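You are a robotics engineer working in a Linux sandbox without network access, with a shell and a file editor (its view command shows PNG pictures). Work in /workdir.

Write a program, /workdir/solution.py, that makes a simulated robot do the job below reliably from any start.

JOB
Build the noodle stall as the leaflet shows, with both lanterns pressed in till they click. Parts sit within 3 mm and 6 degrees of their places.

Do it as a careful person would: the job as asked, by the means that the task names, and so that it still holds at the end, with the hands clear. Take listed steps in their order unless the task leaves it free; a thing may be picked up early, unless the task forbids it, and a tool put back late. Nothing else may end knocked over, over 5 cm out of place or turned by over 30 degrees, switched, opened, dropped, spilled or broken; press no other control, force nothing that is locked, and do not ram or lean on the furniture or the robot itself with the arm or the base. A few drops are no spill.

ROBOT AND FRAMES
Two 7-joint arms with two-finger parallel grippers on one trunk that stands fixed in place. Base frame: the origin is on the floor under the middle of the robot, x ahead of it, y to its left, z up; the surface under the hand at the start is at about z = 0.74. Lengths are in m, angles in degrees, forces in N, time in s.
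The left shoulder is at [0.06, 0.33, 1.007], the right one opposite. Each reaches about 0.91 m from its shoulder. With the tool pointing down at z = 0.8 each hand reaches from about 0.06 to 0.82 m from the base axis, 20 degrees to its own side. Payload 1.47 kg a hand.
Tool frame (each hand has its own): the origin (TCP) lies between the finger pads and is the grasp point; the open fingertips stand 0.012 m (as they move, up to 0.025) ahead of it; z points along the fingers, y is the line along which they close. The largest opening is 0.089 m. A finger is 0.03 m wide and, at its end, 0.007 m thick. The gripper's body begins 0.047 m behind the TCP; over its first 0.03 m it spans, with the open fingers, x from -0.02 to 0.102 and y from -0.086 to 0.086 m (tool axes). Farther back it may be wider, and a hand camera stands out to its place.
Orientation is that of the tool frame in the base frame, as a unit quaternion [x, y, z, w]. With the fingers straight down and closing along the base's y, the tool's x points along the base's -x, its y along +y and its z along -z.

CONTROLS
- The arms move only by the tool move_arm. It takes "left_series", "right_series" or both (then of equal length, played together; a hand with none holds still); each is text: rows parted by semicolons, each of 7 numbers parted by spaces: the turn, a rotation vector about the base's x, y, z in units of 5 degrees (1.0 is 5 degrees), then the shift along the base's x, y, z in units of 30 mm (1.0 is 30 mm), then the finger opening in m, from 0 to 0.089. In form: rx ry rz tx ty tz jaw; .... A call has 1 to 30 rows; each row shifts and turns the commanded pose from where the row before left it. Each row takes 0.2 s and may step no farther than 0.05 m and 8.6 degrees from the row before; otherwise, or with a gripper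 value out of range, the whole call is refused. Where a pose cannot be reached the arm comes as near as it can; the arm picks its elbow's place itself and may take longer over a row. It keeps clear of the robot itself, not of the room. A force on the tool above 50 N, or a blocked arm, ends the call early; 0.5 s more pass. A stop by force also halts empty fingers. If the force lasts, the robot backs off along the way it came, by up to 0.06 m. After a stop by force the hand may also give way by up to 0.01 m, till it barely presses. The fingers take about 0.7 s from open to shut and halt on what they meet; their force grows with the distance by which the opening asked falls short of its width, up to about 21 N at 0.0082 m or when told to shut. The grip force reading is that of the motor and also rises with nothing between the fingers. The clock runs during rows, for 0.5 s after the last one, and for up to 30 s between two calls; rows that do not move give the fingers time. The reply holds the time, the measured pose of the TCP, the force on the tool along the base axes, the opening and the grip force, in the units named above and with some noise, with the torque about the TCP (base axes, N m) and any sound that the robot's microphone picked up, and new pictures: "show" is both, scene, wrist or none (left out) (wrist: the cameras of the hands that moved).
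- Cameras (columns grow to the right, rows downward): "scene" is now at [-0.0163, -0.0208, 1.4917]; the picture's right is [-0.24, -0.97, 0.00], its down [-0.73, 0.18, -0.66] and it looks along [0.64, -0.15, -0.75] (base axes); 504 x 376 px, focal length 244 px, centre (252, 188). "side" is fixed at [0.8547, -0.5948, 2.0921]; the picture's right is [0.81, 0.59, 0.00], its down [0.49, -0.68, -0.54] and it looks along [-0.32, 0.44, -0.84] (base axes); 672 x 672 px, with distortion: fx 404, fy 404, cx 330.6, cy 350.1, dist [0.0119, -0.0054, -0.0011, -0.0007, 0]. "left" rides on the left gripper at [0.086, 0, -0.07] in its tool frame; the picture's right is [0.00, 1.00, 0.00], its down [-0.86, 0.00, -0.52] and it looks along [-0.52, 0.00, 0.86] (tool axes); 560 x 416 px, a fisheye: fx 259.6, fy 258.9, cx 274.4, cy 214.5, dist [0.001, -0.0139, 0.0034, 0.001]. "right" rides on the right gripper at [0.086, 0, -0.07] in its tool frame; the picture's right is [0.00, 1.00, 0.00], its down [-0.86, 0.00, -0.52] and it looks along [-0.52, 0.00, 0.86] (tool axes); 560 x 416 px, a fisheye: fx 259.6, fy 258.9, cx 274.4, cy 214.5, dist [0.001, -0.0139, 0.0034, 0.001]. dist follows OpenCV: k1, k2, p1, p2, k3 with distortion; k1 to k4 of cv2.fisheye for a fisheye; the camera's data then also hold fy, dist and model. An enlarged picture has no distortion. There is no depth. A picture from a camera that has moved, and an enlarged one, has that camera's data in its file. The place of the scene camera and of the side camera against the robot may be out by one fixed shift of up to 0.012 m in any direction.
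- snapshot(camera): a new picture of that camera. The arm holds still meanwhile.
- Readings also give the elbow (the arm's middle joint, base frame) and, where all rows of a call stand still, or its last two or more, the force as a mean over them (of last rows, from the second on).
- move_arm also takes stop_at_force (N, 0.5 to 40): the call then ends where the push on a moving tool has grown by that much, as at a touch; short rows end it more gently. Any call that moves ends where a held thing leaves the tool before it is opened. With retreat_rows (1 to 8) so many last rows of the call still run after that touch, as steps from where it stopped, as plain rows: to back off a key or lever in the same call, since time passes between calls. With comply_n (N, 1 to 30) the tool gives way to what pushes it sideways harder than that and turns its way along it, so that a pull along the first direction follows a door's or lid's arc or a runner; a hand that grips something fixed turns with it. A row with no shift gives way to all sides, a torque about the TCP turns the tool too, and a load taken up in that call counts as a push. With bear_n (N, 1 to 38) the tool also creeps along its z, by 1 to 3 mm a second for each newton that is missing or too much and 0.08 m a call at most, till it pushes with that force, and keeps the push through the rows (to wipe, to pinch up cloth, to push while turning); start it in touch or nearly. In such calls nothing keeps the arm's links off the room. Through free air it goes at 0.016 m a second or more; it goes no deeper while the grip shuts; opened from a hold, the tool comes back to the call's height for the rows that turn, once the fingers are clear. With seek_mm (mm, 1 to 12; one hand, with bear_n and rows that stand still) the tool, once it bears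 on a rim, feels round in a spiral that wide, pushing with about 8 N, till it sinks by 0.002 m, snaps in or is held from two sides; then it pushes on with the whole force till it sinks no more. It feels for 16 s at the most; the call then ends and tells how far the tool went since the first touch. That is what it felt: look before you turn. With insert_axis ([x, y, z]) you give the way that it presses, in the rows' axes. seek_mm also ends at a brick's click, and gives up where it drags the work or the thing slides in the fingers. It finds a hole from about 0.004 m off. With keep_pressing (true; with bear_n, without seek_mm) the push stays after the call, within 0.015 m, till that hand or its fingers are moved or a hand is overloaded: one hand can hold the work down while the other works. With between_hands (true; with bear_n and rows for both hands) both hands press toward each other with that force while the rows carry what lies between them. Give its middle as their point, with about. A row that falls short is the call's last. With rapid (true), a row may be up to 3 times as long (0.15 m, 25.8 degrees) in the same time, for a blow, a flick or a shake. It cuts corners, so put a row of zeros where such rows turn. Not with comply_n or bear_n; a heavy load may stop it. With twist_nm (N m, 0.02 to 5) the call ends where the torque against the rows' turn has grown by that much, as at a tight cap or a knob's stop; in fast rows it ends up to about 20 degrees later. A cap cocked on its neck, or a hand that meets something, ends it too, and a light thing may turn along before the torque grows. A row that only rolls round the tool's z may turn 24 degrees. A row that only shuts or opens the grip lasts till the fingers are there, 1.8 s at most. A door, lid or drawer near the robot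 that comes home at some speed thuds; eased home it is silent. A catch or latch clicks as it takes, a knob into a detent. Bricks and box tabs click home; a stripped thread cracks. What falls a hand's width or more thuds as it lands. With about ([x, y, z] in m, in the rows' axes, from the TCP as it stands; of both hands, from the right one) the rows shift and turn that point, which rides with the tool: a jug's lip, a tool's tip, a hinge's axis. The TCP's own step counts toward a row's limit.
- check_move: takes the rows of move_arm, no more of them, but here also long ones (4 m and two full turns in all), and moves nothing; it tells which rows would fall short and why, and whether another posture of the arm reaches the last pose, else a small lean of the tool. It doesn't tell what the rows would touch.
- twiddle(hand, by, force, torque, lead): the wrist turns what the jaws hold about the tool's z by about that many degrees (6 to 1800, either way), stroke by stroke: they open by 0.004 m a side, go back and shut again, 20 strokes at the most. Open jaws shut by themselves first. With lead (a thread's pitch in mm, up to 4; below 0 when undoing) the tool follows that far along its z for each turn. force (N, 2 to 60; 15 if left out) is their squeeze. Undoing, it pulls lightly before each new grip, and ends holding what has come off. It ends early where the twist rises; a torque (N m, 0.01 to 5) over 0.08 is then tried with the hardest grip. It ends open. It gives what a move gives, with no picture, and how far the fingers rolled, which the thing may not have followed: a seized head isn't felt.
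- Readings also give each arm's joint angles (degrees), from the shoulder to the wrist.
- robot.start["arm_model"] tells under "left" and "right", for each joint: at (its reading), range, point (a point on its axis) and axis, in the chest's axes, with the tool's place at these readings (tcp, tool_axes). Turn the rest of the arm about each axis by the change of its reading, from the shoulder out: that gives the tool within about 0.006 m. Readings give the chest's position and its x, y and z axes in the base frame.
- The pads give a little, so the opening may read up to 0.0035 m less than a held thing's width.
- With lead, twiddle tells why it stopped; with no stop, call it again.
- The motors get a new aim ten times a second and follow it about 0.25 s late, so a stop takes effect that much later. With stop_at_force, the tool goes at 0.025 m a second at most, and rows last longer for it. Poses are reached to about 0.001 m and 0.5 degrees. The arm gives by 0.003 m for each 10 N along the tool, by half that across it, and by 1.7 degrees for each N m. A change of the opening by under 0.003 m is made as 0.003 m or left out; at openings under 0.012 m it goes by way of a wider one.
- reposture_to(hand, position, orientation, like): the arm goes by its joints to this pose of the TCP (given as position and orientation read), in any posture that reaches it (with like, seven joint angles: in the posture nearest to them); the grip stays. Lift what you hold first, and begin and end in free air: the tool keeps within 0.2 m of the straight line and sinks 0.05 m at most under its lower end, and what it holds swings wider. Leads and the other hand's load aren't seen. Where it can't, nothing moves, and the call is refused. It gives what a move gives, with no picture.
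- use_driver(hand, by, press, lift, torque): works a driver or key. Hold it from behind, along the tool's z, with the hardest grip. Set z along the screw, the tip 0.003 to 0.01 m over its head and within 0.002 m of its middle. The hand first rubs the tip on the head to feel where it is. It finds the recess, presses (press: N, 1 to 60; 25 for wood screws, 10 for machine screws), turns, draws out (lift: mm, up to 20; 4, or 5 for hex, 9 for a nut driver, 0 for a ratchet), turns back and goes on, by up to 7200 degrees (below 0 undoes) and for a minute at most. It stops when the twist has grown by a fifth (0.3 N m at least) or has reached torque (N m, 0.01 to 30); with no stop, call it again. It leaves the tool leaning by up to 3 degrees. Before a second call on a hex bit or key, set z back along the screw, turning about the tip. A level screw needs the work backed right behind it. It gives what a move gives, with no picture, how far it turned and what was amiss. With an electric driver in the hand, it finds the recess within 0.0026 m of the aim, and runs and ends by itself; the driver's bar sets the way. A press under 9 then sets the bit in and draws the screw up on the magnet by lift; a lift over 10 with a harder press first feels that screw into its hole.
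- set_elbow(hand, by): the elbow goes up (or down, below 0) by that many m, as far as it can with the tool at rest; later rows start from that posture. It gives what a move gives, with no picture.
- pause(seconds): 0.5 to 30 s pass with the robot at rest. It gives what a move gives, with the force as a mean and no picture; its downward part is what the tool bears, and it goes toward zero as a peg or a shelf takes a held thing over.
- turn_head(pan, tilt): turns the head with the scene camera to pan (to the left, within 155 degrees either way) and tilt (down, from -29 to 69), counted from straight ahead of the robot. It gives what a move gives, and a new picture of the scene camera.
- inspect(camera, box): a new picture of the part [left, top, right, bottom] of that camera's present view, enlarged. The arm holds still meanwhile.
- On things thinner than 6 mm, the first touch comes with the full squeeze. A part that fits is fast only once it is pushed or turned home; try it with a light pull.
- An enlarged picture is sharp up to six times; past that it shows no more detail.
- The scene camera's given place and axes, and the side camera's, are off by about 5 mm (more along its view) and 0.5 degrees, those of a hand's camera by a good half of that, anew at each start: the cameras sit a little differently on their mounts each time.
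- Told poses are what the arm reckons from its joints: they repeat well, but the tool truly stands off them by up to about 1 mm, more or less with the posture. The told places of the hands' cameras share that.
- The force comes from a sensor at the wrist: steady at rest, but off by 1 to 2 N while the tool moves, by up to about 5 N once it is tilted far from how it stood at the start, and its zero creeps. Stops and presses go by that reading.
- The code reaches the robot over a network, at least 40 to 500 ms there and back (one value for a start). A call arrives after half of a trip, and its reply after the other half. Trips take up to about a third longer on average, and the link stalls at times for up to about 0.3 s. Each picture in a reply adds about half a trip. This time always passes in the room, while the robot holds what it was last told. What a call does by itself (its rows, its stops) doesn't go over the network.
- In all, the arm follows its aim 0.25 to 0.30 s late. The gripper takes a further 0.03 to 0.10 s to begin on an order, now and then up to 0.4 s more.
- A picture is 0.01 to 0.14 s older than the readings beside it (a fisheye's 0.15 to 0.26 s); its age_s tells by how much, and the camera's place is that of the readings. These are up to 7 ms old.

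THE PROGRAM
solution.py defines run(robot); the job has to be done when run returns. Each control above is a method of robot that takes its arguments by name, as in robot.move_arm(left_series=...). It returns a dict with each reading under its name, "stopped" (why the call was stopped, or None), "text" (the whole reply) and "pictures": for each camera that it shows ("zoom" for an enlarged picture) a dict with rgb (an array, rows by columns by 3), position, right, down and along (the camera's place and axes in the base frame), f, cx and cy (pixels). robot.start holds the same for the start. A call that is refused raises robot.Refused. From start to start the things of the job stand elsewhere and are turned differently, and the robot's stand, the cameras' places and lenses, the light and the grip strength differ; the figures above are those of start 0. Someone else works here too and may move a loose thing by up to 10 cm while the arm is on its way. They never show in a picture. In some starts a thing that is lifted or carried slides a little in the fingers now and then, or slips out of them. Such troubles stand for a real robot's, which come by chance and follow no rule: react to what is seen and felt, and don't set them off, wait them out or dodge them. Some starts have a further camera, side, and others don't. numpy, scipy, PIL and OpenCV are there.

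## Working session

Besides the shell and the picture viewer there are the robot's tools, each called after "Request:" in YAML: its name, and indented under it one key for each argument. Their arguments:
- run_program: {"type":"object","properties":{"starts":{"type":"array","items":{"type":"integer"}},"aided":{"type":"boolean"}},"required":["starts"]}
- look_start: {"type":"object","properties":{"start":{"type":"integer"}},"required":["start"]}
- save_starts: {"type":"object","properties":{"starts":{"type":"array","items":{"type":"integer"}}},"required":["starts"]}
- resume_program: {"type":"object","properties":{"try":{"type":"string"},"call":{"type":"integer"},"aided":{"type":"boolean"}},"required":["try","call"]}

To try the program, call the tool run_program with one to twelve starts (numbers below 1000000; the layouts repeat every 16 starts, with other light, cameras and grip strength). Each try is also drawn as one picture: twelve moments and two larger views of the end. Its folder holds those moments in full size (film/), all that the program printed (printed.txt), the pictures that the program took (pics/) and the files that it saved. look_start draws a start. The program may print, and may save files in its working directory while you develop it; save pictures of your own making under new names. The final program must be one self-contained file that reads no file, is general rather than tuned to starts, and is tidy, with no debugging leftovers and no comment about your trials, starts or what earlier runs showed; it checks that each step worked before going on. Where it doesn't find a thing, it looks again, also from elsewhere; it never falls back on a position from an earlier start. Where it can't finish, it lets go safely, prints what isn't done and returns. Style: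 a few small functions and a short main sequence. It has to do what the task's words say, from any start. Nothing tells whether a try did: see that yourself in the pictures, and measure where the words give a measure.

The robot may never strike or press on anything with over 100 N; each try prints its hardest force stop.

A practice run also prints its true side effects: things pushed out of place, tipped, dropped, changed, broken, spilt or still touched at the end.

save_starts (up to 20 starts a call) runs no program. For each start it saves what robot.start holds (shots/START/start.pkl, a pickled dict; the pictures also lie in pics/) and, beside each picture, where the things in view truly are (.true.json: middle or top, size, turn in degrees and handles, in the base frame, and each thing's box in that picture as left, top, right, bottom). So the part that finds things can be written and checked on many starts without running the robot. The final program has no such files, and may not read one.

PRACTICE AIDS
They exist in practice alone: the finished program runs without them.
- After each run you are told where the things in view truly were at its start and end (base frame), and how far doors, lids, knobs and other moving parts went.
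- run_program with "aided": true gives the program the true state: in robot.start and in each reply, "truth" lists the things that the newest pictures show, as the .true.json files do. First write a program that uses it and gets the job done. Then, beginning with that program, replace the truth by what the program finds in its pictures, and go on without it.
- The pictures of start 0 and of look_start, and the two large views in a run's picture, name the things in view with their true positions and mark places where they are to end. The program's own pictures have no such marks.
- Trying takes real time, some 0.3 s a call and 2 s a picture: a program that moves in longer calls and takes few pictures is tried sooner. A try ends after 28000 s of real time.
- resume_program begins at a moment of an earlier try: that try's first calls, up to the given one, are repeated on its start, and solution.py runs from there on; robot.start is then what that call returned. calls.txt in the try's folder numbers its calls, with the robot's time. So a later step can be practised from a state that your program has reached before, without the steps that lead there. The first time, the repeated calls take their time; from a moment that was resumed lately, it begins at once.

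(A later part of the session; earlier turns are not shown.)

```bash
cd /workdir; cat src/d_arm.py
```

```text
# ---------------------------------------------------------------- the arms

DOWN = pose(turn=180 * Y)
LOOKING_JAW, WIDEST_JAW = 60, 88
STILL = [0] * 6


def fingertip(opening):
    """How far the fingertips stand ahead of the tool point."""
    return np.sqrt(55 ** 2 - (opening / 2 - 9) ** 2) - 29.9


@lru_cache(None)
def gripper(narrow, wide):
    """The room that the hand takes up, in the tool frame, while it opens from narrow to wide."""
    tip, root, solids = fingertip(narrow), fingertip(wide), []
    for side in PAIR:
        def ring(dx, outer, z):
            outer = min(wide / 2 + outer, 90)
            return oblong(dx, outer - narrow / 2, z, y=side * (outer + narrow / 2) / 2)
        solids += [Solid(BLACK, ring(31, 7, root - 45), ring(31, 7, tip - 3), ring(26, 7, tip)),
                   Solid(BLACK, ring(20, 13, root - 45), ring(20, 13, tip - 10)),
                   Solid(BLACK, ring(30, 19, root - 55), ring(30, 19, tip - 37)),
                   Solid(BLACK, ring(26, 55, -95), ring(26, 55, tip - 55), ring(26, 30, tip - 44))]
    solids += [Solid(WHITE, oblong(84, 112, -155), oblong(80, 112, -85), oblong(58, 110, -42, x=5)),
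               box(BLACK, 30, 50, -122, -78, x=-46), lathe(WHITE, (48, -290), (48, -155)),
               beam(BLACK, 34, (70, -61), (30, -115), (30, -145), (116, -100), (116, -61))]
    return Kind("hand", Shape(*solids), BLACK, downs=())


def steps_to(start, end, length, turn=6):
    """Poses on the straight way to the end, at most this far apart."""
    shift, about = end[:3, 3] - start[:3, 3], rotvec(end @ inv(start))
    count = int(max(norm(shift) / length, norm(about) / turn)) + 1
    shares = np.arange(1, count + 1)[:, None] / count
    return list(pose(start[:3, 3] + shares * shift, shares * about) @ pose(turn=rotvec(start)))


class Arm:
    """One arm with its gripper and camera. aim is the pose it was last told, T the pose it reports."""

    def __init__(self, robot, side):
        self.robot, self.side, self.load, self.drift = robot, side, None, np.eye(4)
        joints = robot.start["arm_model"][side]
        self.shoulder = (np.array(robot.start["chest position"]) + joints["point"][1]) * 1000
        self.roll_sign = np.sign(np.dot(joints["axis"][6], joints["tool_axes"][2]))
        self.turn_sign = np.sign(joints["axis"][0][2])
        self.read(robot.start)
        self.aim, self.jaw, self.bias = self.T, self.width, self.force
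        self.lens = robot.start["pictures"][side]
        self.mount, self.correction = inv(self.T) @ camera_pose(self.lens), np.eye(4)

    def read(self, reply):
        def value(name):
            return np.array(reply[f"{self.side}_{name}"], float)
        turn = Rotation.from_quat(value("orientation")).as_rotvec(degrees=True)
        self.T = self.drift @ pose(value("position") * 1000, turn)
        self.width, self.force = float(value("gripper_width")) * 1000, value("contact_force")
        self.elbow, self.joints = value("elbow") * 1000, value("joint angles")
        self.roll = self.roll_sign * self.joints[6]
        self.stopped, self.text = reply["stopped"], reply["text"]
        if self.load:
            self.load.T = self.T @ self.hold

    def posture(self, T):
        """With the elbow up: the strain of these tool poses (inf: out of reach), the roll, wrist and elbow."""
        axis = T[..., :3, 2]
        flange = T[..., :3, 3] - 247 * axis
        forearm = unit(flange - self.shoulder)
        for _ in range(5):
            offset = unit(forearm - dot(forearm, axis)[..., None] * axis)
            wrist = flange - 76 * offset
            out, reach = unit(wrist - self.shoulder), norm(wrist - self.shoulder, axis=-1)
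            up = unit(Z - out[..., 2:] * out)
            bend = np.arccos(((reach ** 2 + 351 ** 2 - 298 ** 2) / (702 * reach)).clip(-1, 1))[..., None]
            forearm = np.cos(bend + 0.22) * out - np.sin(bend + 0.22) * up
        roll = np.degrees(np.arctan2(-dot(offset, T[..., :3, 1]), dot(offset, T[..., :3, 0])))
        limits = [(reach - 590) / 48, (310 - reach) / 48, (210 - norm((wrist - self.shoulder)[..., :2], axis=-1)) / 80,
                  (280 - norm(wrist - self.shoulder * (1, -1, 1), axis=-1)) / 100,
                  (45 - angle(forearm, axis)) / 20, (angle(forearm, axis) - 130) / 22]
        strain = sum(np.where(limit > 1, np.inf, 2 * limit.clip(0) ** 2) for limit in limits)
        return strain, roll, wrist, wrist - 351 * (np.cos(bend) * out - np.sin(bend) * up)

    def strain(self, T):
        strain, roll = self.posture(T)[:2]
        return strain + np.interp(np.abs(roll), (120, 140, 160, 172), (0, 0.3, 1, 6), right=np.inf)

    def hand(self):
        return Thing(gripper(round(self.width), round(self.width)), self.T)

    def outline(self):
        """Points on the hand and on what it holds, in the tool frame."""
        width = round(self.width if self.load else self.jaw)
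        points = gripper(width, width).shape.outline
        return np.r_[points, carry(self.hold, self.load.shape.outline)] if self.load else points

    def rows(self, path):
        poses = np.array([self.aim, *path])
        return np.c_[rotvec(poses[1:] @ inv(poses[:-1])) / 5, np.diff(poses[:, :3, 3], axis=0) / 30]

    def series(self, rows):
        lines = (" ".join(f"{value:.5f}" for value in [*row, self.jaw / 1000]) for row in rows)
        return {f"{self.side}_series": "; ".join(lines)}

    def reaches(self, path):
        try:
            return "short" not in self.robot.check_move(**self.series(self.rows(path)))["text"]
        except self.robot.Refused:
            return False

    def send(self, rows, **options):
        self.read(self.robot.move_arm(**self.series(rows), **options))
        if self.load and self.width < (self.span + self.jaw) / 2:
            part, self.load, self.aim = self.load, None, self.T
            part.lost = True
            raise Trouble(f"the {part.kind.name} slipped out of the fingers")

    def follow(self, path, **options):
        """Run through the poses, one a row. Returns whether it got to the end."""
        for i in range(0, len(path), 29):
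            poses = path[i:i + 29]
            self.send([*self.rows(poses), STILL], **options)
            self.aim = poses[-1]
            offset = inv(self.aim) @ self.T
            off = max(norm(offset[:3, 3]), 2 * norm(rotvec(offset)))
            if self.stopped or off > 1.8 and not options:
                self.aim = self.T
            if self.stopped or off > 10:
                return False
        return True

    def move(self, T, length=20):
        if not self.follow(steps_to(self.aim, T, length)):
            raise Trouble(f"the {self.side} arm did not get through")

    def settle(self, T, within=0.35):
        """Move to the pose and take out what the readings say is left over."""
        self.move(T, 8)
        for _ in range(3):
            offset = inv(T) @ self.T
            if norm((self.T - T)[:2, 3]) < within and norm(rotvec(offset)) < within:
                break
            self.move(self.aim @ inv(offset), 8)
        self.bias = self.force

    def lower(self, distance, force, length, way=-Z):
        """Go straight down, or that way, until something resists. Returns whether anything did."""
        start, before = self.aim, self.T
        if self.follow(steps_to(start, pose(distance * way) @ start, length), stop_at_force=force):
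            return False
        self.aim = pose(dot((self.T - before)[:3, 3], way) * way) @ start
        return True

    def relax(self):
        """Give way until nothing pushes on the tool."""
        for _ in range(4):
            push = self.force - self.bias
            if norm(push) > 1.6:
                self.send([np.r_[0, 0, 0, push * 0.4 / 30], STILL])
        self.aim = self.T

    def press(self, force):
        """Push down with this force while giving way to the sides. Returns whether something clicked."""
        self.send([STILL] * 8, bear_n=force, comply_n=1.5, insert_axis=[0, 0, -1])
        clicked = "snap" in self.text or "click" in self.text
        self.relax()
        return clicked

    def seek(self, radius, force):
        """Feel round for the hole under what the hand holds, and push it down there."""
        self.send([STILL], bear_n=force, seek_mm=radius, insert_axis=[0, 0, -1])
        self.relax()

    def dab(self, distance):
        """Go down very gently. Where something catches, try a little to one side after another."""
        start = self.aim
        for count in range(1, 20):
            if not self.lower(self.aim[2, 3] - start[2, 3] + distance, 1, 1):
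                self.move(raised(start, -distance))
                return True
            aside = carry(spins(137.5 * count), 0.5 * count ** 0.5 * X)
            self.move(raised(pose(aside) @ start, self.aim[2, 3] - start[2, 3] + 1.5))
        return False

    def grip(self, opening):
        self.jaw = opening
        self.send([STILL])

    def lift_elbow(self):
        shortfall = self.posture(self.T)[3][2] - self.elbow[2]
        if shortfall > 20:
            self.read(self.robot.set_elbow(hand=self.side, by=(shortfall - 8) / 1000))
            self.aim = self.T

    def twisted(self):
        return np.abs(self.joints[[0, 2, 4]]).max() > 110 or self.joints[5] < 10

    def untwist(self):
        """Change to a posture that leaves every joint room to turn. The hand must be in free air."""
        T = inv(self.drift) @ self.aim
        x, y, _ = T[:3, 3] - self.shoulder
        like = [40 + self.turn_sign * np.degrees(np.arctan2(y, x)), -35, -35, 125, -20, 80,
                self.roll_sign * self.posture(self.aim)[1]]
        with suppress(self.robot.Refused):
            self.read(self.robot.reposture_to(hand=self.side, position=(T[:3, 3] / 1000).tolist(), like=like,
                                              orientation=Rotation.from_matrix(T[:3, :3]).as_quat().tolist()))
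            self.aim = self.T

    def look(self, points):
        """An enlarged picture that shows these points."""
        local = carry(inv(self.T @ self.mount), points)
        pixels = unit(local[:, :2]) * np.radians(angle(local, Z)).clip(0, 0.8)[:, None] * self.lens["f"]
        picture = enlarge(self.robot, self.side, self.lens, pixels)
        return View(picture, self.drift @ camera_pose(picture) @ self.correction, [self.hand()])

    def correct(self, change):
        """Take it that the arm stands off its readings by this much more."""
        self.drift, self.T, self.aim = change @ self.drift, change @ self.T, change @ self.aim
        if self.load:
            self.load.T = self.T @ self.hold


class Head:
    """The head's camera. drift is how far it stands off its told pose."""

    def __init__(self, robot):
        self.robot, self.lens, self.drift = robot, robot.start["pictures"]["scene"], np.eye(4)

    def turn(self, pan):
        self.lens = self.robot.turn_head(pan=pan, tilt=48)["pictures"]["scene"]

    def look(self, points=None):
        """An enlarged picture that shows these points, or all that there is to see."""
        local = np.array([(-9, -9, 1), (9, 9, 1)]) if points is None else \
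            carry(inv(self.drift @ camera_pose(self.lens)), points)
        picture = enlarge(self.robot, "scene", self.lens, local[:, :2] / local[:, 2:] * self.lens["f"])
        return View(picture, self.drift @ camera_pose(picture))

    def correct(self, change):
        self.drift = change @ self.drift


def enlarge(robot, camera, lens, pixels):
    """The part of a camera's view round these pixels, which are counted from its centre."""
    size, centre = np.array(lens["rgb"].shape[1::-1]), np.array([lens["cx"], lens["cy"]])
    low, high = pixels.min(0) + centre, pixels.max(0) + centre
    half = np.maximum((high - low) / 2 + 10, 48).clip(0, size / 2)
    middle = ((low + high) / 2).clip(half, size - half)
    return robot.inspect(camera=camera, box=np.r_[middle - half, middle + half].astype(int).tolist())["pictures"]["zoom"]
```

```bash
cd /workdir; cat src/e_plan.py
```

```text
# ---------------------------------------------------------------- planning

JAWS = pose(turn=180 * unit(X + Y))
GAP = 5


class Ground:
    """A height map of things, in cells of 1 mm, widened by several margins."""
    CORNER, SIZE, MARGINS = np.array([-200, -900]), np.array([1400, 1700]), (2, 5, 9, 16, 55)

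    def __init__(self, things, level):
        heights = np.full(self.SIZE, level, np.float32)
        for thing in things:
            for solid in thing.shape.solids:
                corners = carry(thing.T, solid.corners)[:, :2] - self.CORNER
                low, high = (np.clip(v, 0, self.SIZE).astype(int) for v in (corners.min(0), corners.max(0) + 2))
                x, y = (axis + corner for axis, corner in zip(np.ogrid[low[0]:high[0], low[1]:high[1]], self.CORNER))
                top, bottom = np.full(high - low, np.inf), np.full(high - low, -np.inf)
                for a, b, c, d in solid.planes @ inv(thing.T):
                    if c > 1e-4:
                        top = np.minimum(top, (a * x + b * y + d) / -c)
                    else:
                        bottom = np.maximum(bottom, (a * x + b * y + d) / max(-c, 1e-4))
                patch = heights[low[0]:high[0], low[1]:high[1]]
                np.maximum(patch, top, out=patch, where=top >= bottom)
        self.level, self.maps = level, {}
        for before, margin in zip((0,) + self.MARGINS, self.MARGINS):
            form = cv2.MORPH_ELLIPSE if margin < 20 else cv2.MORPH_RECT
            heights = cv2.dilate(heights, cv2.getStructuringElement(form, (2 * (margin - before) + 1,) * 2))
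            self.maps[margin] = heights

    def overlap(self, points, margin):
        """How far each set of points must rise to clear everything within that margin sideways."""
        i, j = np.moveaxis((points[..., :2] - self.CORNER + 0.5).clip(0, self.SIZE - 1).astype(int), -1, 0)
        return (self.maps[margin][i, j] - points[..., 2]).max(-1)

    def has_room(self, shape, T):
        return np.mean(self.overlap(carry(T, shape.skin)[:, None], 2) > 5) < 0.15

    def lay(self, shape, T):
        """The pose in which something laid down like this comes to rest, tilted by what lies under it."""
        middle = carry(T, shape.skin.mean(0))
        tilts = np.multiply.outer(range(0, 40, 3), carry(spins(range(0, 360, 15)), X)).reshape(-1, 3)
        poses = pose(middle, tilts) @ pose(-middle) @ T
        lifts = self.overlap(carry(poses, shape.outline), 2)
        return raised(poses[lifts.argmin()], lifts.min())

    def arm_overlap(self, arm, poses):
        wrist, elbow = arm.posture(poses)[2:]
        return self.overlap(np.stack([wrist + share * (elbow - wrist) for share in (0, 0.2, 0.4)], -2), 55) + 60

    def crowding(self, arm, poses, hand):
        """A cost for how near the hand comes to things at these poses (inf: it touches)."""
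        points = carry(poses, hand.shape.outline)
        costs = [np.where(self.overlap(points, margin) > -gap, cost, 0)
                 for margin, gap, cost in ((2, 1.5, np.inf), (5, 2, 3), (9, 4, 1), (55, -800, np.inf))]
        return sum(costs) + np.where(self.arm_overlap(arm, poses) > 0, np.inf, 0)

    def rise(self, arm, poses, points):
        """How far these poses must rise for the hand and its load to pass freely."""
        return np.maximum(self.overlap(carry(poses, points), 16) + 14, self.arm_overlap(arm, poses))


def sweep(start, end, whole_turns, bulge, power):
    """Tool poses from start to end, turning about the vertical by so many whole turns more.

    The higher the power, the more upright the tool is on the way.
    """
    leans = [swing(-Z, T[:3, 2]) for T in (start, end)]
    begin, finish = (pose(turn=-lean) @ pose(turn=rotvec(T)) for lean, T in zip(leans, (start, end)))
    yaw, shift = rotvec(finish @ inv(begin))[2] + 360 * whole_turns, (end - start)[:3, 3]
    tilting = norm(leans[1] - leans[0]) if power == 1 else power * norm(leans, axis=1).max()
    t = np.linspace(0, 1, int(max((norm(shift) + 3 * norm(bulge)) / 24, (abs(yaw) + tilting) / 7)) + 2)[:, None]
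    at = start[:3, 3] + t * shift + np.sin(np.pi * t) * bulge
    return pose(at, (1 - t) ** power * leans[0] + t ** power * leans[1]) @ spins(t[:, 0] * yaw) @ begin


def route(arm, end, ground, points, onward=()):
    """The lowest free way for the hand to that pose: straight up, across, and straight down.

    The arm must be able to go on from there through the onward poses. None if there is no such way.
    """
    options = []
    for bulge, power, whole_turns in product((0 * X, -70 * X, 70 * X, 90 * Y, -90 * Y), (1, 4), (0, 1, -1)):
        path = sweep(arm.aim, end, whole_turns, bulge, power)
        roll = np.unwrap(arm.posture(path)[1], period=360)
        roll += 360 * np.round((arm.roll - roll[0]) / 360)
        over_loose = ground.level + 68 - carry(path, points)[..., 2].min(1)
        needed = path[:, 2, 3] + np.maximum(ground.rise(arm, path, points), over_loose).clip(0)
        apart = np.abs(np.subtract.outer(*[np.arange(len(path))] * 2))
        path[:, 2, 3] = (needed - 15 * (apart - 1).clip(0)).max(1)
        strain = arm.posture(path)[0].clip(0, 4).max() + (np.abs(roll[len(path) // 5:]).max() - 165).clip(0) / 10
        options.append((norm(bulge) + len(path) / 2 + np.ptp(np.r_[path[:, 2, 3], end[2, 3]]) + 20 * strain, path))
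    for _, path in sorted(options, key=first)[:16]:
        if arm.reaches([*path[:-1:len(path) // 22 + 1], path[-1], end, *onward]):
            return steps_to(arm.aim, path[0], 20) + list(path) + steps_to(path[-1], end, 20)
    return None


Grip = namedtuple("Grip", "pose width opening cost")


def grip_on(kind, frame, bite, gap, cost):
    """The grip that closes along the frame's x axis, comes along its -z and passes its origin by the bite."""
    points = carry(inv(frame), kind.shape.outline)
    between = points[(np.abs(points[:, 1]) < 15) & (points[:, 2] > -bite) & (points[:, 2] < 25)]
    width = int(round(np.ptp(between[:, 0]))) if len(between) else 0
    if not 3 < width < WIDEST_JAW - 2:
        return None
    T = frame @ pose((between[:, 0].max() - width / 2) * X) @ JAWS @ pose((bite - fingertip(width)) * Z)
    grip = Grip(T, width, min(max(width + 2 * gap, 16), WIDEST_JAW), cost)
    hand = open_hand(grip).shape
    return None if kind.shape.contains(carry(T, hand.outline)) or hand.contains(carry(inv(T), kind.shape.outline)) else grip


def open_hand(grip):
    return gripper(grip.width + 1, grip.opening)


@lru_cache(None)
def proper_grips(kind):
    """The grips by which such a part can be put in, in the part's frame."""
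    pitches = range(-180, 180, 10) if kind.round else range(-40, 41, 10)
    grips = []
    for shift, pitch, flip, bite, aside in product(kind.shifts, pitches, (0, 180), kind.bites, kind.asides):
        frame = pose(kind.hub + shift * Y, pitch * X) @ spins(flip) @ pose(aside * Y)
        end_on = max(0, 1 - angle(carry(frame, (0, 86, 70 + fingertip(kind.width) - bite)) - kind.hub, Z) / 40)
        cost = abs(shift) / 25 + abs(aside) / 14 + 2 * (1 - bite / kind.bites[0]) + 2 * end_on
        grips.append(grip_on(kind, frame, bite, GAP, cost))
    return [grip for grip in grips if grip]


@lru_cache(None)
def makeshift_grips(kind):
    """More grips, which are good enough to move such a part aside or hand it over."""
    grips, holds = [], [(0, kind.hub[2], X), *kind.holds]
    bites = (8, 4, 2) if kind.round else (8, 4, 2, 0, -1.5)
    for (y, z, across), pitch, flip, bite in product(holds, range(-180, 180, 15), (0, 180), bites):
        frame = pose((0, y, z), swing(X, across)) @ pose(turn=pitch * X) @ spins(flip)
        grips.append(grip_on(kind, frame, bite, 3, 1 + 6 / max(bite, 1.5)))
    return proper_grips(kind) + [grip for grip in grips if grip]


class Station:
    """A place where a part is taken or put down, with the tool's poses there for each grip.

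    failures are the arms and tool poses that did not work here before.
    """

    def __init__(self, kind, T, grips, ground, failures=()):
        lying = kind.round and abs(T[2, 2]) < 0.9
        level = spins(np.degrees(np.arctan2(-T[2, 0], T[2, 1])) if lying else 0)
        self.kind, self.grips, self.ground, self.failures, self.known = kind, grips, ground, failures, {}
        self.tools = T @ level @ kind.turns @ np.array([grip.pose for grip in grips])[:, None]

    def awkward(self, arm):
        """For each grip and each of the part's turns, what speaks against it for this arm."""
        if arm not in self.known:
            lean, cant = angle(self.tools[..., :3, 2], -Z), np.abs(self.tools[..., 2, 1])
            doubt = sum(1.5 + 3 * (dot(self.tools[..., :3, :3], tool[:3, :3]).sum(-1) > 2.8)
                        for other, tool in self.failures if other is arm)
            cost = np.where((lean > 62) | (cant > 0.3) & self.kind.round, np.inf, lean / 40 + (lean / 45) ** 2 + 10 * cant + doubt)
            tools = self.tools[np.isfinite(cost)]
            cost[np.isfinite(cost)] += arm.strain(tools) + arm.strain(raised(tools, 60 + self.kind.sink))
            self.known[arm] = cost
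        return self.known[arm]

    def choices(self, arm, grip):
        """The tool poses with this grip that the arm can take, and their whole costs."""
        if (arm, grip) not in self.known:
            cost = self.awkward(arm)[grip]
            tools = self.tools[grip][np.isfinite(cost)]
            cost = cost[np.isfinite(cost)] + self.ground.crowding(arm, tools, open_hand(self.grips[grip]))
            self.known[arm, grip] = tools[np.isfinite(cost)], cost[np.isfinite(cost)]
        return self.known[arm, grip]

    def options(self, arm):
        """For each grip that the arm can take here: its cost, the grip and the tool pose."""
        choices = [(grip, *self.choices(arm, i)) for i, grip in enumerate(self.grips)]
        return [(grip.cost + costs.min(), grip, tools[costs.argmin()]) for grip, tools, costs in choices if len(tools)]


# An arm takes a part from here to there, or drags it if there is no grip. relay is the other arm's transfer from there.
Transfer = namedtuple("Transfer", "cost arm grip here there final relay", defaults=(np.inf, *[None] * 4, True, None))


def plan_transfer(start, end, arms):
    """The best arm, and its poses here and there, to take a part from one station to another in one grip."""
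    best, costs = Transfer(), np.array([grip.cost for grip in start.grips])
    for rank, arm in enumerate(arms):
        least = rank + costs + start.awkward(arm).min(1) + end.awkward(arm).min(1)
        for grip in np.argsort(least):
            if least[grip] >= best.cost:
                break
            here, cost_here = start.choices(arm, grip)
            there, cost_there = end.choices(arm, grip) if len(here) else ((), ())
            if len(there):
                rolls = arm.posture(here)[1][:, None], arm.posture(there)[1]
                turning = np.abs(rolls[0] - rolls[1]) / 300 + np.abs(rolls[0] - arm.roll) / 600
                total = rank + costs[grip] + cost_here[:, None] + cost_there + turning
                i, j = np.unravel_index(np.argmin(total), total.shape)
                if total[i, j] < best.cost:
                    best = Transfer(total[i, j], arm, start.grips[grip], here[i], there[j])
    return best


def free_places(part, base, ground):
    """Pairs of poses on the mat to let the part go in and for it to rest in, near and well clear ones first."""
    places = np.array(list(product(range(-210, 61, 30), range(-390, 391, 30), [MAT_TOP], range(0, 360, 30))))
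    pairs = base @ pose(places[:, :3], places[:, 3:] * Z)[:, None, None] @ np.array(part.kind.stages)
    pairs = np.random.default_rng(part.detours).permutation(pairs.reshape(-1, 2, 4, 4))[:2500]
    x, y, _ = np.moveaxis(carry(inv(base) @ pairs[:, 1], part.shape.corners), -1, 0)
    on_mat = ((x > (-205 if part.kind.round else -230)) & (x < 80) & (np.abs(y) < 410)).all(1)
    pairs = pairs[on_mat & (ground.overlap(carry(pairs[:, 1], part.shape.outline), 16) < 1)]
    crowding = ground.overlap(carry(pairs[:, 1], part.shape.corners), 55).clip(10)
    return pairs[np.argsort(crowding + norm(pairs[:, 1, :3, 3] - part.hub, axis=1) / 10)]


def plan_direct(part, goal, arms, ground):
    """The transfer that takes the part to the goal in one grip."""
    end = Station(part.kind, goal, proper_grips(part.kind), ground, part.failed_puts)
    return plan_transfer(Station(part.kind, part.T, end.grips, ground, part.failed_takes), end, arms)


def plan_detour(part, goal, arms, base, ground):
    """The transfer to a place on the mat from which the part can be taken to the goal."""
    kind, best = part.kind, Transfer()
    start = Station(kind, part.T, makeshift_grips(kind), ground, part.failed_takes)
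    end = Station(kind, goal, proper_grips(kind), ground, part.failed_puts)
    if plan_transfer(start, start, arms).arm:
        for tried, (T, rest) in enumerate(free_places(part, base, ground)[:150]):
            if tried > 20 and best.cost < 40 + 6 * part.detours:
                break
            cost = 2 + 6 * part.detours + min(plan_transfer(Station(kind, rest, end.grips, ground), end, arms).cost, 40)
            if cost < best.cost:
                move = plan_transfer(start, Station(kind, raised(T, 3), start.grips, ground), arms)
                best = min(best, move._replace(cost=cost + move.cost, final=False), key=first)
    return best


def hands_apart(one, other):
    """Whether each of two hands can come to its grip on a part, and leave, while the other is there."""
    backs = pose(np.outer((0, -25, -50), Z))
    return not any(open_hand(a).shape.contains(carry(inv(a.pose) @ b.pose @ backs, open_hand(b).shape.outline), 6)
                   for a, b in ((one, other), (other, one)))


def plan_handover(part, goal, arms, ground):
    """The transfer that holds the part out in the air, for the other hand to take it to the goal."""
    kind, best = part.kind, Transfer()
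    start = Station(kind, part.T, makeshift_grips(kind), ground, part.failed_takes)
    end = Station(kind, goal, proper_grips(kind), ground, part.failed_puts)
    meetings = pose((400, 0, ground.level + 310), Rotation.random(3000, 0).as_rotvec(degrees=True)) @ pose(-kind.hub)

    def effort(arm, grip):
        tools = meetings @ grip.pose
        return arm.strain(tools) + (angle(tools[:, :3, 2], (100, -arm.shoulder[1], -300)) / 30) ** 2

    for giver, taker in (arms, arms[::-1]):
        pairs = [(20 + a[0] + b[0], *a[1:], *b[1:]) for a, b in product(start.options(giver), end.options(taker))]
        for cost, edgewise, here, proper, there in sorted(pairs, key=first)[:400]:
            edgewise = edgewise._replace(pose=inv(part.T) @ here)
            if cost + 1 < best.cost and hands_apart(edgewise, proper):
                costs = cost + effort(giver, edgewise) + effort(taker, proper)
                T = meetings[costs.argmin()]
                relay = Transfer(0, taker, proper, T @ proper.pose, there)
                best = min(best, Transfer(costs.min(), giver, edgewise, here, T @ edgewise.pose, False, relay), key=first)
    return best


def plan_drag(part, arms, ground, floor):
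    """The stroke with shut fingers on top of the part that gets it best clear of other things."""
    points, best = carry(part.T, part.shape.outline), Transfer()
    top = points[points[:, 2] > points[:, 2].max() - 1].mean(0)
    shifts = np.multiply.outer((20, 35, 50), carry(spins(range(0, 360, 15)), X)).reshape(-1, 3)
    touching = [(ground.overlap((points + share * shifts[:, None])[:, :, None], margin) > 2).mean(1)
                for share, margin in [*product((0.2, 0.4, 0.6, 0.8, 1), (2, 5)), (1, 9), (1, 16)]]
    tools = pose(top + (fingertip(0) + 1) * Z) @ spins(range(0, 360, 15)) @ DOWN
    for arm, (cost, shift) in product(arms, zip(30 * sum(touching) + norm(shifts, axis=1) / 50, shifts)):
        if np.isfinite(floor((top + 2 * shift)[None])):
            costs = cost + sum(arm.strain(T) + ground.crowding(arm, T, gripper(0, 0)) for T in (tools, pose(shift) @ tools))
            T = tools[costs.argmin()]
            best = min(best, Transfer(costs.min(), arm, None, T, pose(shift) @ T, False), key=first)
    return best


def plan_look(point, arms, ground, things, distance, slant, roll, aside):
    """The arm and the tool pose to see the point from about that distance and slant, at about that roll."""
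    leans = [0 * X] + [lean * carry(spins(way), X) for lean in (12, 25, 40) for way in range(0, 360, 30)]
    turns = (pose(turn=leans)[:, None] @ spins(range(0, 360, 15)) @ DOWN).reshape(-1, 4, 4)
    hand, options = gripper(LOOKING_JAW, LOOKING_JAW).shape.outline, []
    for (rank, arm), stretch in product(enumerate(arms), (1, 1.3, 1.7)):
        cameras = turns @ arm.mount
        sight = unit(cameras[:, :3, :3] @ (aside, -0.14, 1))
        poses = pose(point - stretch * distance * sight - cameras[:, :3, 3]) @ turns
        wanted = arm.roll if roll is None else roll
        costs = (2 * rank + 5 * (stretch - 1) + arm.strain(poses) + angle(turns[:, :3, 2], -Z) / 40
                 + np.abs(angle(sight, -Z) - slant) / 15 + np.abs(arm.posture(poses)[1] - wanted) / 60)
        options += [(cost, arm, T) for cost, T in zip(costs, poses) if cost < np.inf]
    for screens, (_, arm, T) in product((things, []), sorted(options, key=first)[:1500]):
        if ground.rise(arm, T, hand) < 0 and not hidden(point[None], (T @ arm.mount)[:3, 3], screens)[0]:
            return arm, T
    raise Trouble("no free place to look from")
```

```bash
cd /workdir; cat src/f_bench.py
```

```text
# ---------------------------------------------------------------- the bench

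SHOULDER = Kind("shoulder", Shape(lathe(WHITE, (85, -400), (85, 70))), WHITE, downs=())
TABLE_HEIGHT = 740
SPOTS = [(-180, -170, 20), (-180, -420, 20), (80, -420, 20), (80, -170, 20),
         (40, 100, 20), (20, 320, 20), (-180, 320, 20), (-180, 70, 20)]

# How far a pose may be off, in shifts and turns.
TUMBLED = (7, 7, 7, 10, 10, 7)                  # a part that fell
SPOTTED = (3, 3, 3, 4, 4, 5)                    # one that was just found by its colour
RESTING = (4, 4, 1.5, 2, 2, 5)                  # one that was seen from afar
STEADY = (1, 1, 0.7, 0.7, 0.7, 1)               # one that stands in a known place
HELD = (2, 0.7, 2, 1.5, 3, 1.5)                 # one in the hand, along the tool's axes
SLID = np.array((7, 0.7, 7, 1.5, 10, 1.5))      # one that slid in the fingers
TIED = (2, 2, 1.5, 0.1, 0.1, 0.3)               # the base, since a camera last saw it


class Bench:
    """What the robot knows of its bench, and its means of looking and moving there."""

    def __init__(self, robot):
        self.head, self.arms, self.busy = Head(robot), [Arm(robot, "right"), Arm(robot, "left")], None
        self.base, self.leaflet, self.parts = Thing(BASE), Thing(LEAFLET), [Thing(kind) for kind, _ in PACKED]

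    def things(self, *without):
        """Everything whose place is known, but for these."""
        fixed = [Thing(SHOULDER, pose(arm.shoulder)) for arm in self.arms] + [Thing(BENCH, self.base.T)]
        fixed += [arm.hand() for arm in self.arms if arm.load and arm.load not in without]
        return [t for t in fixed + [self.base, self.leaflet] + self.parts if t.T is not None and t not in without]

    def ground(self, *without):
        return Ground(self.things(*without), self.base.T[2, 3] + TABLE_TOP)

    def floor(self, points, level=None):
        """The height of the table, mat or base under these points (NaN off the table); the mat's for None."""
        if level:
            return level if points is None else np.where(norm(points[:, :2], axis=1) < 1000, level, np.nan)
        if points is None:
            return self.base.T[2, 3] + MAT_TOP
        x, y, _ = carry(inv(self.base.T), points[:, :2] @ np.eye(2, 3)).T
        zones = [(abs(x + 20) < 85) & (abs(y) < 100), (abs(x + 75.5) < 163.5) & (abs(y) < 418),
                 (abs(x - 50) < 335) & (abs(y) < 620) & ((x < 110) | (y > -360))]
        heights = self.base.T[2, 3] + np.select(zones, (0, MAT_TOP, TABLE_TOP), np.nan)
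        if self.leaflet.T is not None:
            x, y, _ = carry(inv(self.leaflet.T), points[:, :2] @ np.eye(2, 3) + self.leaflet.T[2, 3] * Z).T
            heights[(x > 0) & (abs(y) < 210)] = np.nan
        return heights

    def headroom(self, arm, T, least):
        """How far over that pose the hand, and what it holds, is in free air."""
        return max(least, self.ground(arm.load).rise(arm, T, arm.outline()))

    def travel(self, arm, T, onward=()):
        """Take the hand, and what it holds, to that pose. The other arm is put out of the way first."""
        if self.busy not in (arm, None):
            self.park(self.busy)
        self.busy = arm
        self.arms.sort(key=lambda other: other is not arm)
        if not self.steer(arm, T, onward):
            self.park(arm)
            self.busy = arm
            if not self.steer(arm, T, onward):
                raise Trouble(f"there is no free way for the {arm.side} arm")

    def steer(self, arm, T, onward=()):
        arm.lift_elbow()
        path = route(arm, T, self.ground(arm.load), arm.outline(), onward)
        if path and not arm.follow(path):
            raise Trouble(f"the {arm.side} arm did not get through")
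        arm.lift_elbow()
        return bool(path)

    def parking(self, arm):
        """A pose out of the other arm's way, from which the hand's camera sees the base."""
        aside = np.clip(arm.shoulder[1], max(-250, self.base.T[1, 3] - 460 - arm.shoulder[1]), 250)
        at = arm.shoulder + (np.sqrt(310 ** 2 - aside ** 2), aside, 220)
        x, y, _ = self.base.hub - at
        return pose(at, np.degrees(np.arctan2(y, x)) * Z) @ pose(turn=-20 * Y) @ DOWN @ pose(200 * Z)

    def park(self, arm):
        arm.jaw = arm.jaw if arm.load else WIDEST_JAW
        if not self.steer(arm, self.parking(arm)):
            arm.move(raised(arm.aim, max(0, self.base.T[2, 3] + 380 - arm.T[2, 3])))
            arm.untwist()
            if not self.steer(arm, self.parking(arm)):
                raise Trouble(f"the {arm.side} arm cannot get out of the way")
        if arm.twisted():
            arm.untwist()
        self.busy = None

    def look_at(self, point, radius, distance=250, slant=22, roll=None, aside=0, arms=None, past=()):
        """Bring a hand camera before the point and picture what lies round it."""
        arm, T = plan_look(point, arms or self.arms, self.ground(), self.things(*past), distance, slant, roll, aside)
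        arm.jaw = LOOKING_JAW
        self.travel(arm, T)
        return arm.look(point + circle(radius, 0))

    def find(self, part, views):
        """Search the pictures for a part whose place is not known. Returns whether it was found."""
        kind, others, ground, fell = part.kind, self.things(part), self.ground(part), part.origin is not None
        colours, best = [view.colours(others) for view in views], (1.0, None)
        poses = guesses(kind, kind.rests + kind.leans * (fell and len(views) > 1), views, colours, self.floor)
        trials = [(T, SPOTTED) for T in (part.T, part.origin, *poses) if T is not None and ground.has_room(part.shape, T)][:10]
        if fell:
            trials += [(T if ground.has_room(part.shape, T) else ground.lay(part.shape, T), TUMBLED) for T in poses[:12]]
        for part.T, spread in trials:
            support = fit(part, views, others, spread)
            support = support if spread is SPOTTED else fit(part, views, others, SPOTTED) - 0.05
            if support > 0.55 and np.isfinite(self.floor(carry(part.T, part.shape.skin))).mean() > 0.7:
                best = max(best, (support + colour_fill(part.shape, part.T[None], views, colours)[0], part.T), key=first)
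        part.T, part.lost = best[1], False
        if part.T is None:
            return False
        if kind is ROOF:
            part.T = max(part.T @ spins((0, 180)), key=lambda T: ribbing(T, views))
        sunk = self.floor(part.hub[None])[0] - part.corners[:, 2].min()
        part.T = raised(part.T, sunk if 0 < sunk < 4 else 0)
        return True

    def search(self, part):
        """Look for a part that is not where it was thought to be: there first, then all over the bench."""
        spots = carry(self.base.T, SPOTS)
        if part.T is not None:
            last = np.r_[part.hub[:2], spots[0, 2]]
            spots = np.r_[[last, last], spots[np.argsort(norm(spots - last, axis=1))]]
        views, before = [], part.T
        for spot, (slant, roll) in [*zip(spots, cycle([(0, None), (35, None)])), *zip(spots, cycle([(35, -90), (35, 90)]))]:
            part.T = before
            views.append(self.look_at(spot, 170, 260, slant, roll))
            if self.find(part, views[-3:]):
                return
        raise DeadEnd(f"the {part.kind.name} is not to be seen")

    def watch(self, arm, points):
        """Pictures of these points on the stall from this arm, the other arm and the head, all tied to the base."""
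        whole, result = np.r_[carry(self.base.T, PLATE.corners), points], []
        for eye in (*sorted(self.arms, key=lambda other: other is not arm), self.head):
            views = [eye.look(whole)] + ([eye.look(points)] if eye is arm else [])
            for view in views:
                view.screens = [arm.hand()]
            if self.tie(eye, views) or eye is arm:
                result += views
        return result

    def tie(self, eye, views):
        """Correct a camera's pose by the base, if its pictures show enough of that. Returns whether they do."""
        seen, others = Thing(BASE, self.base.T), self.things(self.base)
        shown = carry(inv(seen.T), visible_edges(seen, views[0], others)[0])[:, :2]
        if not len(shown) or np.ptp(shown, axis=0).min() < 50 or fit(seen, views, others, TIED) < 0.55:
            return False
        change = self.base.T @ inv(seen.T)
        eye.correct(change)
        for view in views:
            view.T = change @ view.T
        return True

    def find_base(self):
        """Find the base with the head camera. If need be, turn the head and take the hands from before it."""
        for pan in (0, -30, 30, 0):
            for T in self.base_guesses(self.head.look())[:4]:
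                self.base.T = self.spot_base(self.head.look(carry(T, circle(220, 0))))
                if self.base.T is not None:
                    return
            self.head.turn(pan)
            for arm in self.arms:
                arm.follow(steps_to(arm.aim, pose(arm.shoulder + (320, 0, 60), rotvec(arm.aim)), 20))
        raise Trouble("the base is not to be seen")

    def base_guesses(self, view):
        return guesses(BASE_ON_MAT, BASE_ON_MAT.rests, [view], [view.colours([])],
                       lambda points: self.floor(points, TABLE_HEIGHT))

    def spot_base(self, view):
        return best_fit(BASE, self.base_guesses(view), [view], (8, 8, 5, 0, 0, 4), 0.6)

    def find_leaflet(self):
        """Clear the arms from before the head camera and find the leaflet, which stands behind the base."""
        for arm in self.arms:
            _, y, z = carry(inv(self.base.T), arm.T[:3, 3])
            arm.move(pose((0, max(0, -450 - y), max(0, 300 - z))) @ arm.aim)
        for arm in self.arms[::-1]:
            self.park(arm)
        view = self.head.look(carry(self.base.T, box(WHITE, 400, 600, -30, 280, 100).corners))
        fit(self.base, [view], [], (4, 4, 4, 0, 0, 2))
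        poses = [self.base.T @ pose((x, y, TABLE_TOP), yaw * Z)
                 for x, y, yaw in product((120, 180), (-50, 0, 50, 100), (-4, 4, 12))]
        self.leaflet.T = best_fit(LEAFLET, poses, [view], (25, 20, 2, 0, 1, 5), 0.5)

    def calibrate(self, arm, leading):
        """Find how the hand's camera sits on its mount, and the base's pose, from several sides."""
        looks = [(30, -125, 0.5), (20, -60, -0.5), (25, 0, 0.5), (48, 60, 0), (30, 125, -0.5)][::1 if arm.roll < 0 else -1]
        views, before = [], self.base.T
        for slant, roll, aside in looks:
            view = self.look_at(carry(self.base.T, -20 * X), 135, 240, slant, roll, aside, [arm], [self.base])
            seen = self.spot_base(view)
            if seen is not None:
                self.base.T = seen if leading else self.base.T
                views.append(view)
        if len(views) < 2:
            raise Trouble(f"the {arm.side} hand's camera does not show the base")
        told, seen = views[0].T, Thing(BASE, self.base.T)
        for _ in range(2):
            fit(seen, views, [], (4, 4, 4, 0.05, 0.05, 1), camera_spread=(3, 3, 3, 0.3, 0.3, 0.3))
        arm.correction = inv(told) @ views[0].T
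        if leading:
            change, self.base.T = seen.T @ inv(before), seen.T
            self.head.correct(change)
            if self.leaflet.T is not None:
                self.leaflet.T = change @ self.leaflet.T
        arm.correct(self.base.T @ inv(seen.T))

    def survey(self):
        """Look over the whole bench for the parts."""
        views = [self.look_at(spot, 200, 300) for spot in carry(self.base.T, SPOTS)]
        for part, (_, rack) in zip(self.parts, PACKED):
            part.T = rack and self.base.T @ pose(rack)
        for part in self.parts:
            if part.T is None:
                self.find(part, views)
```

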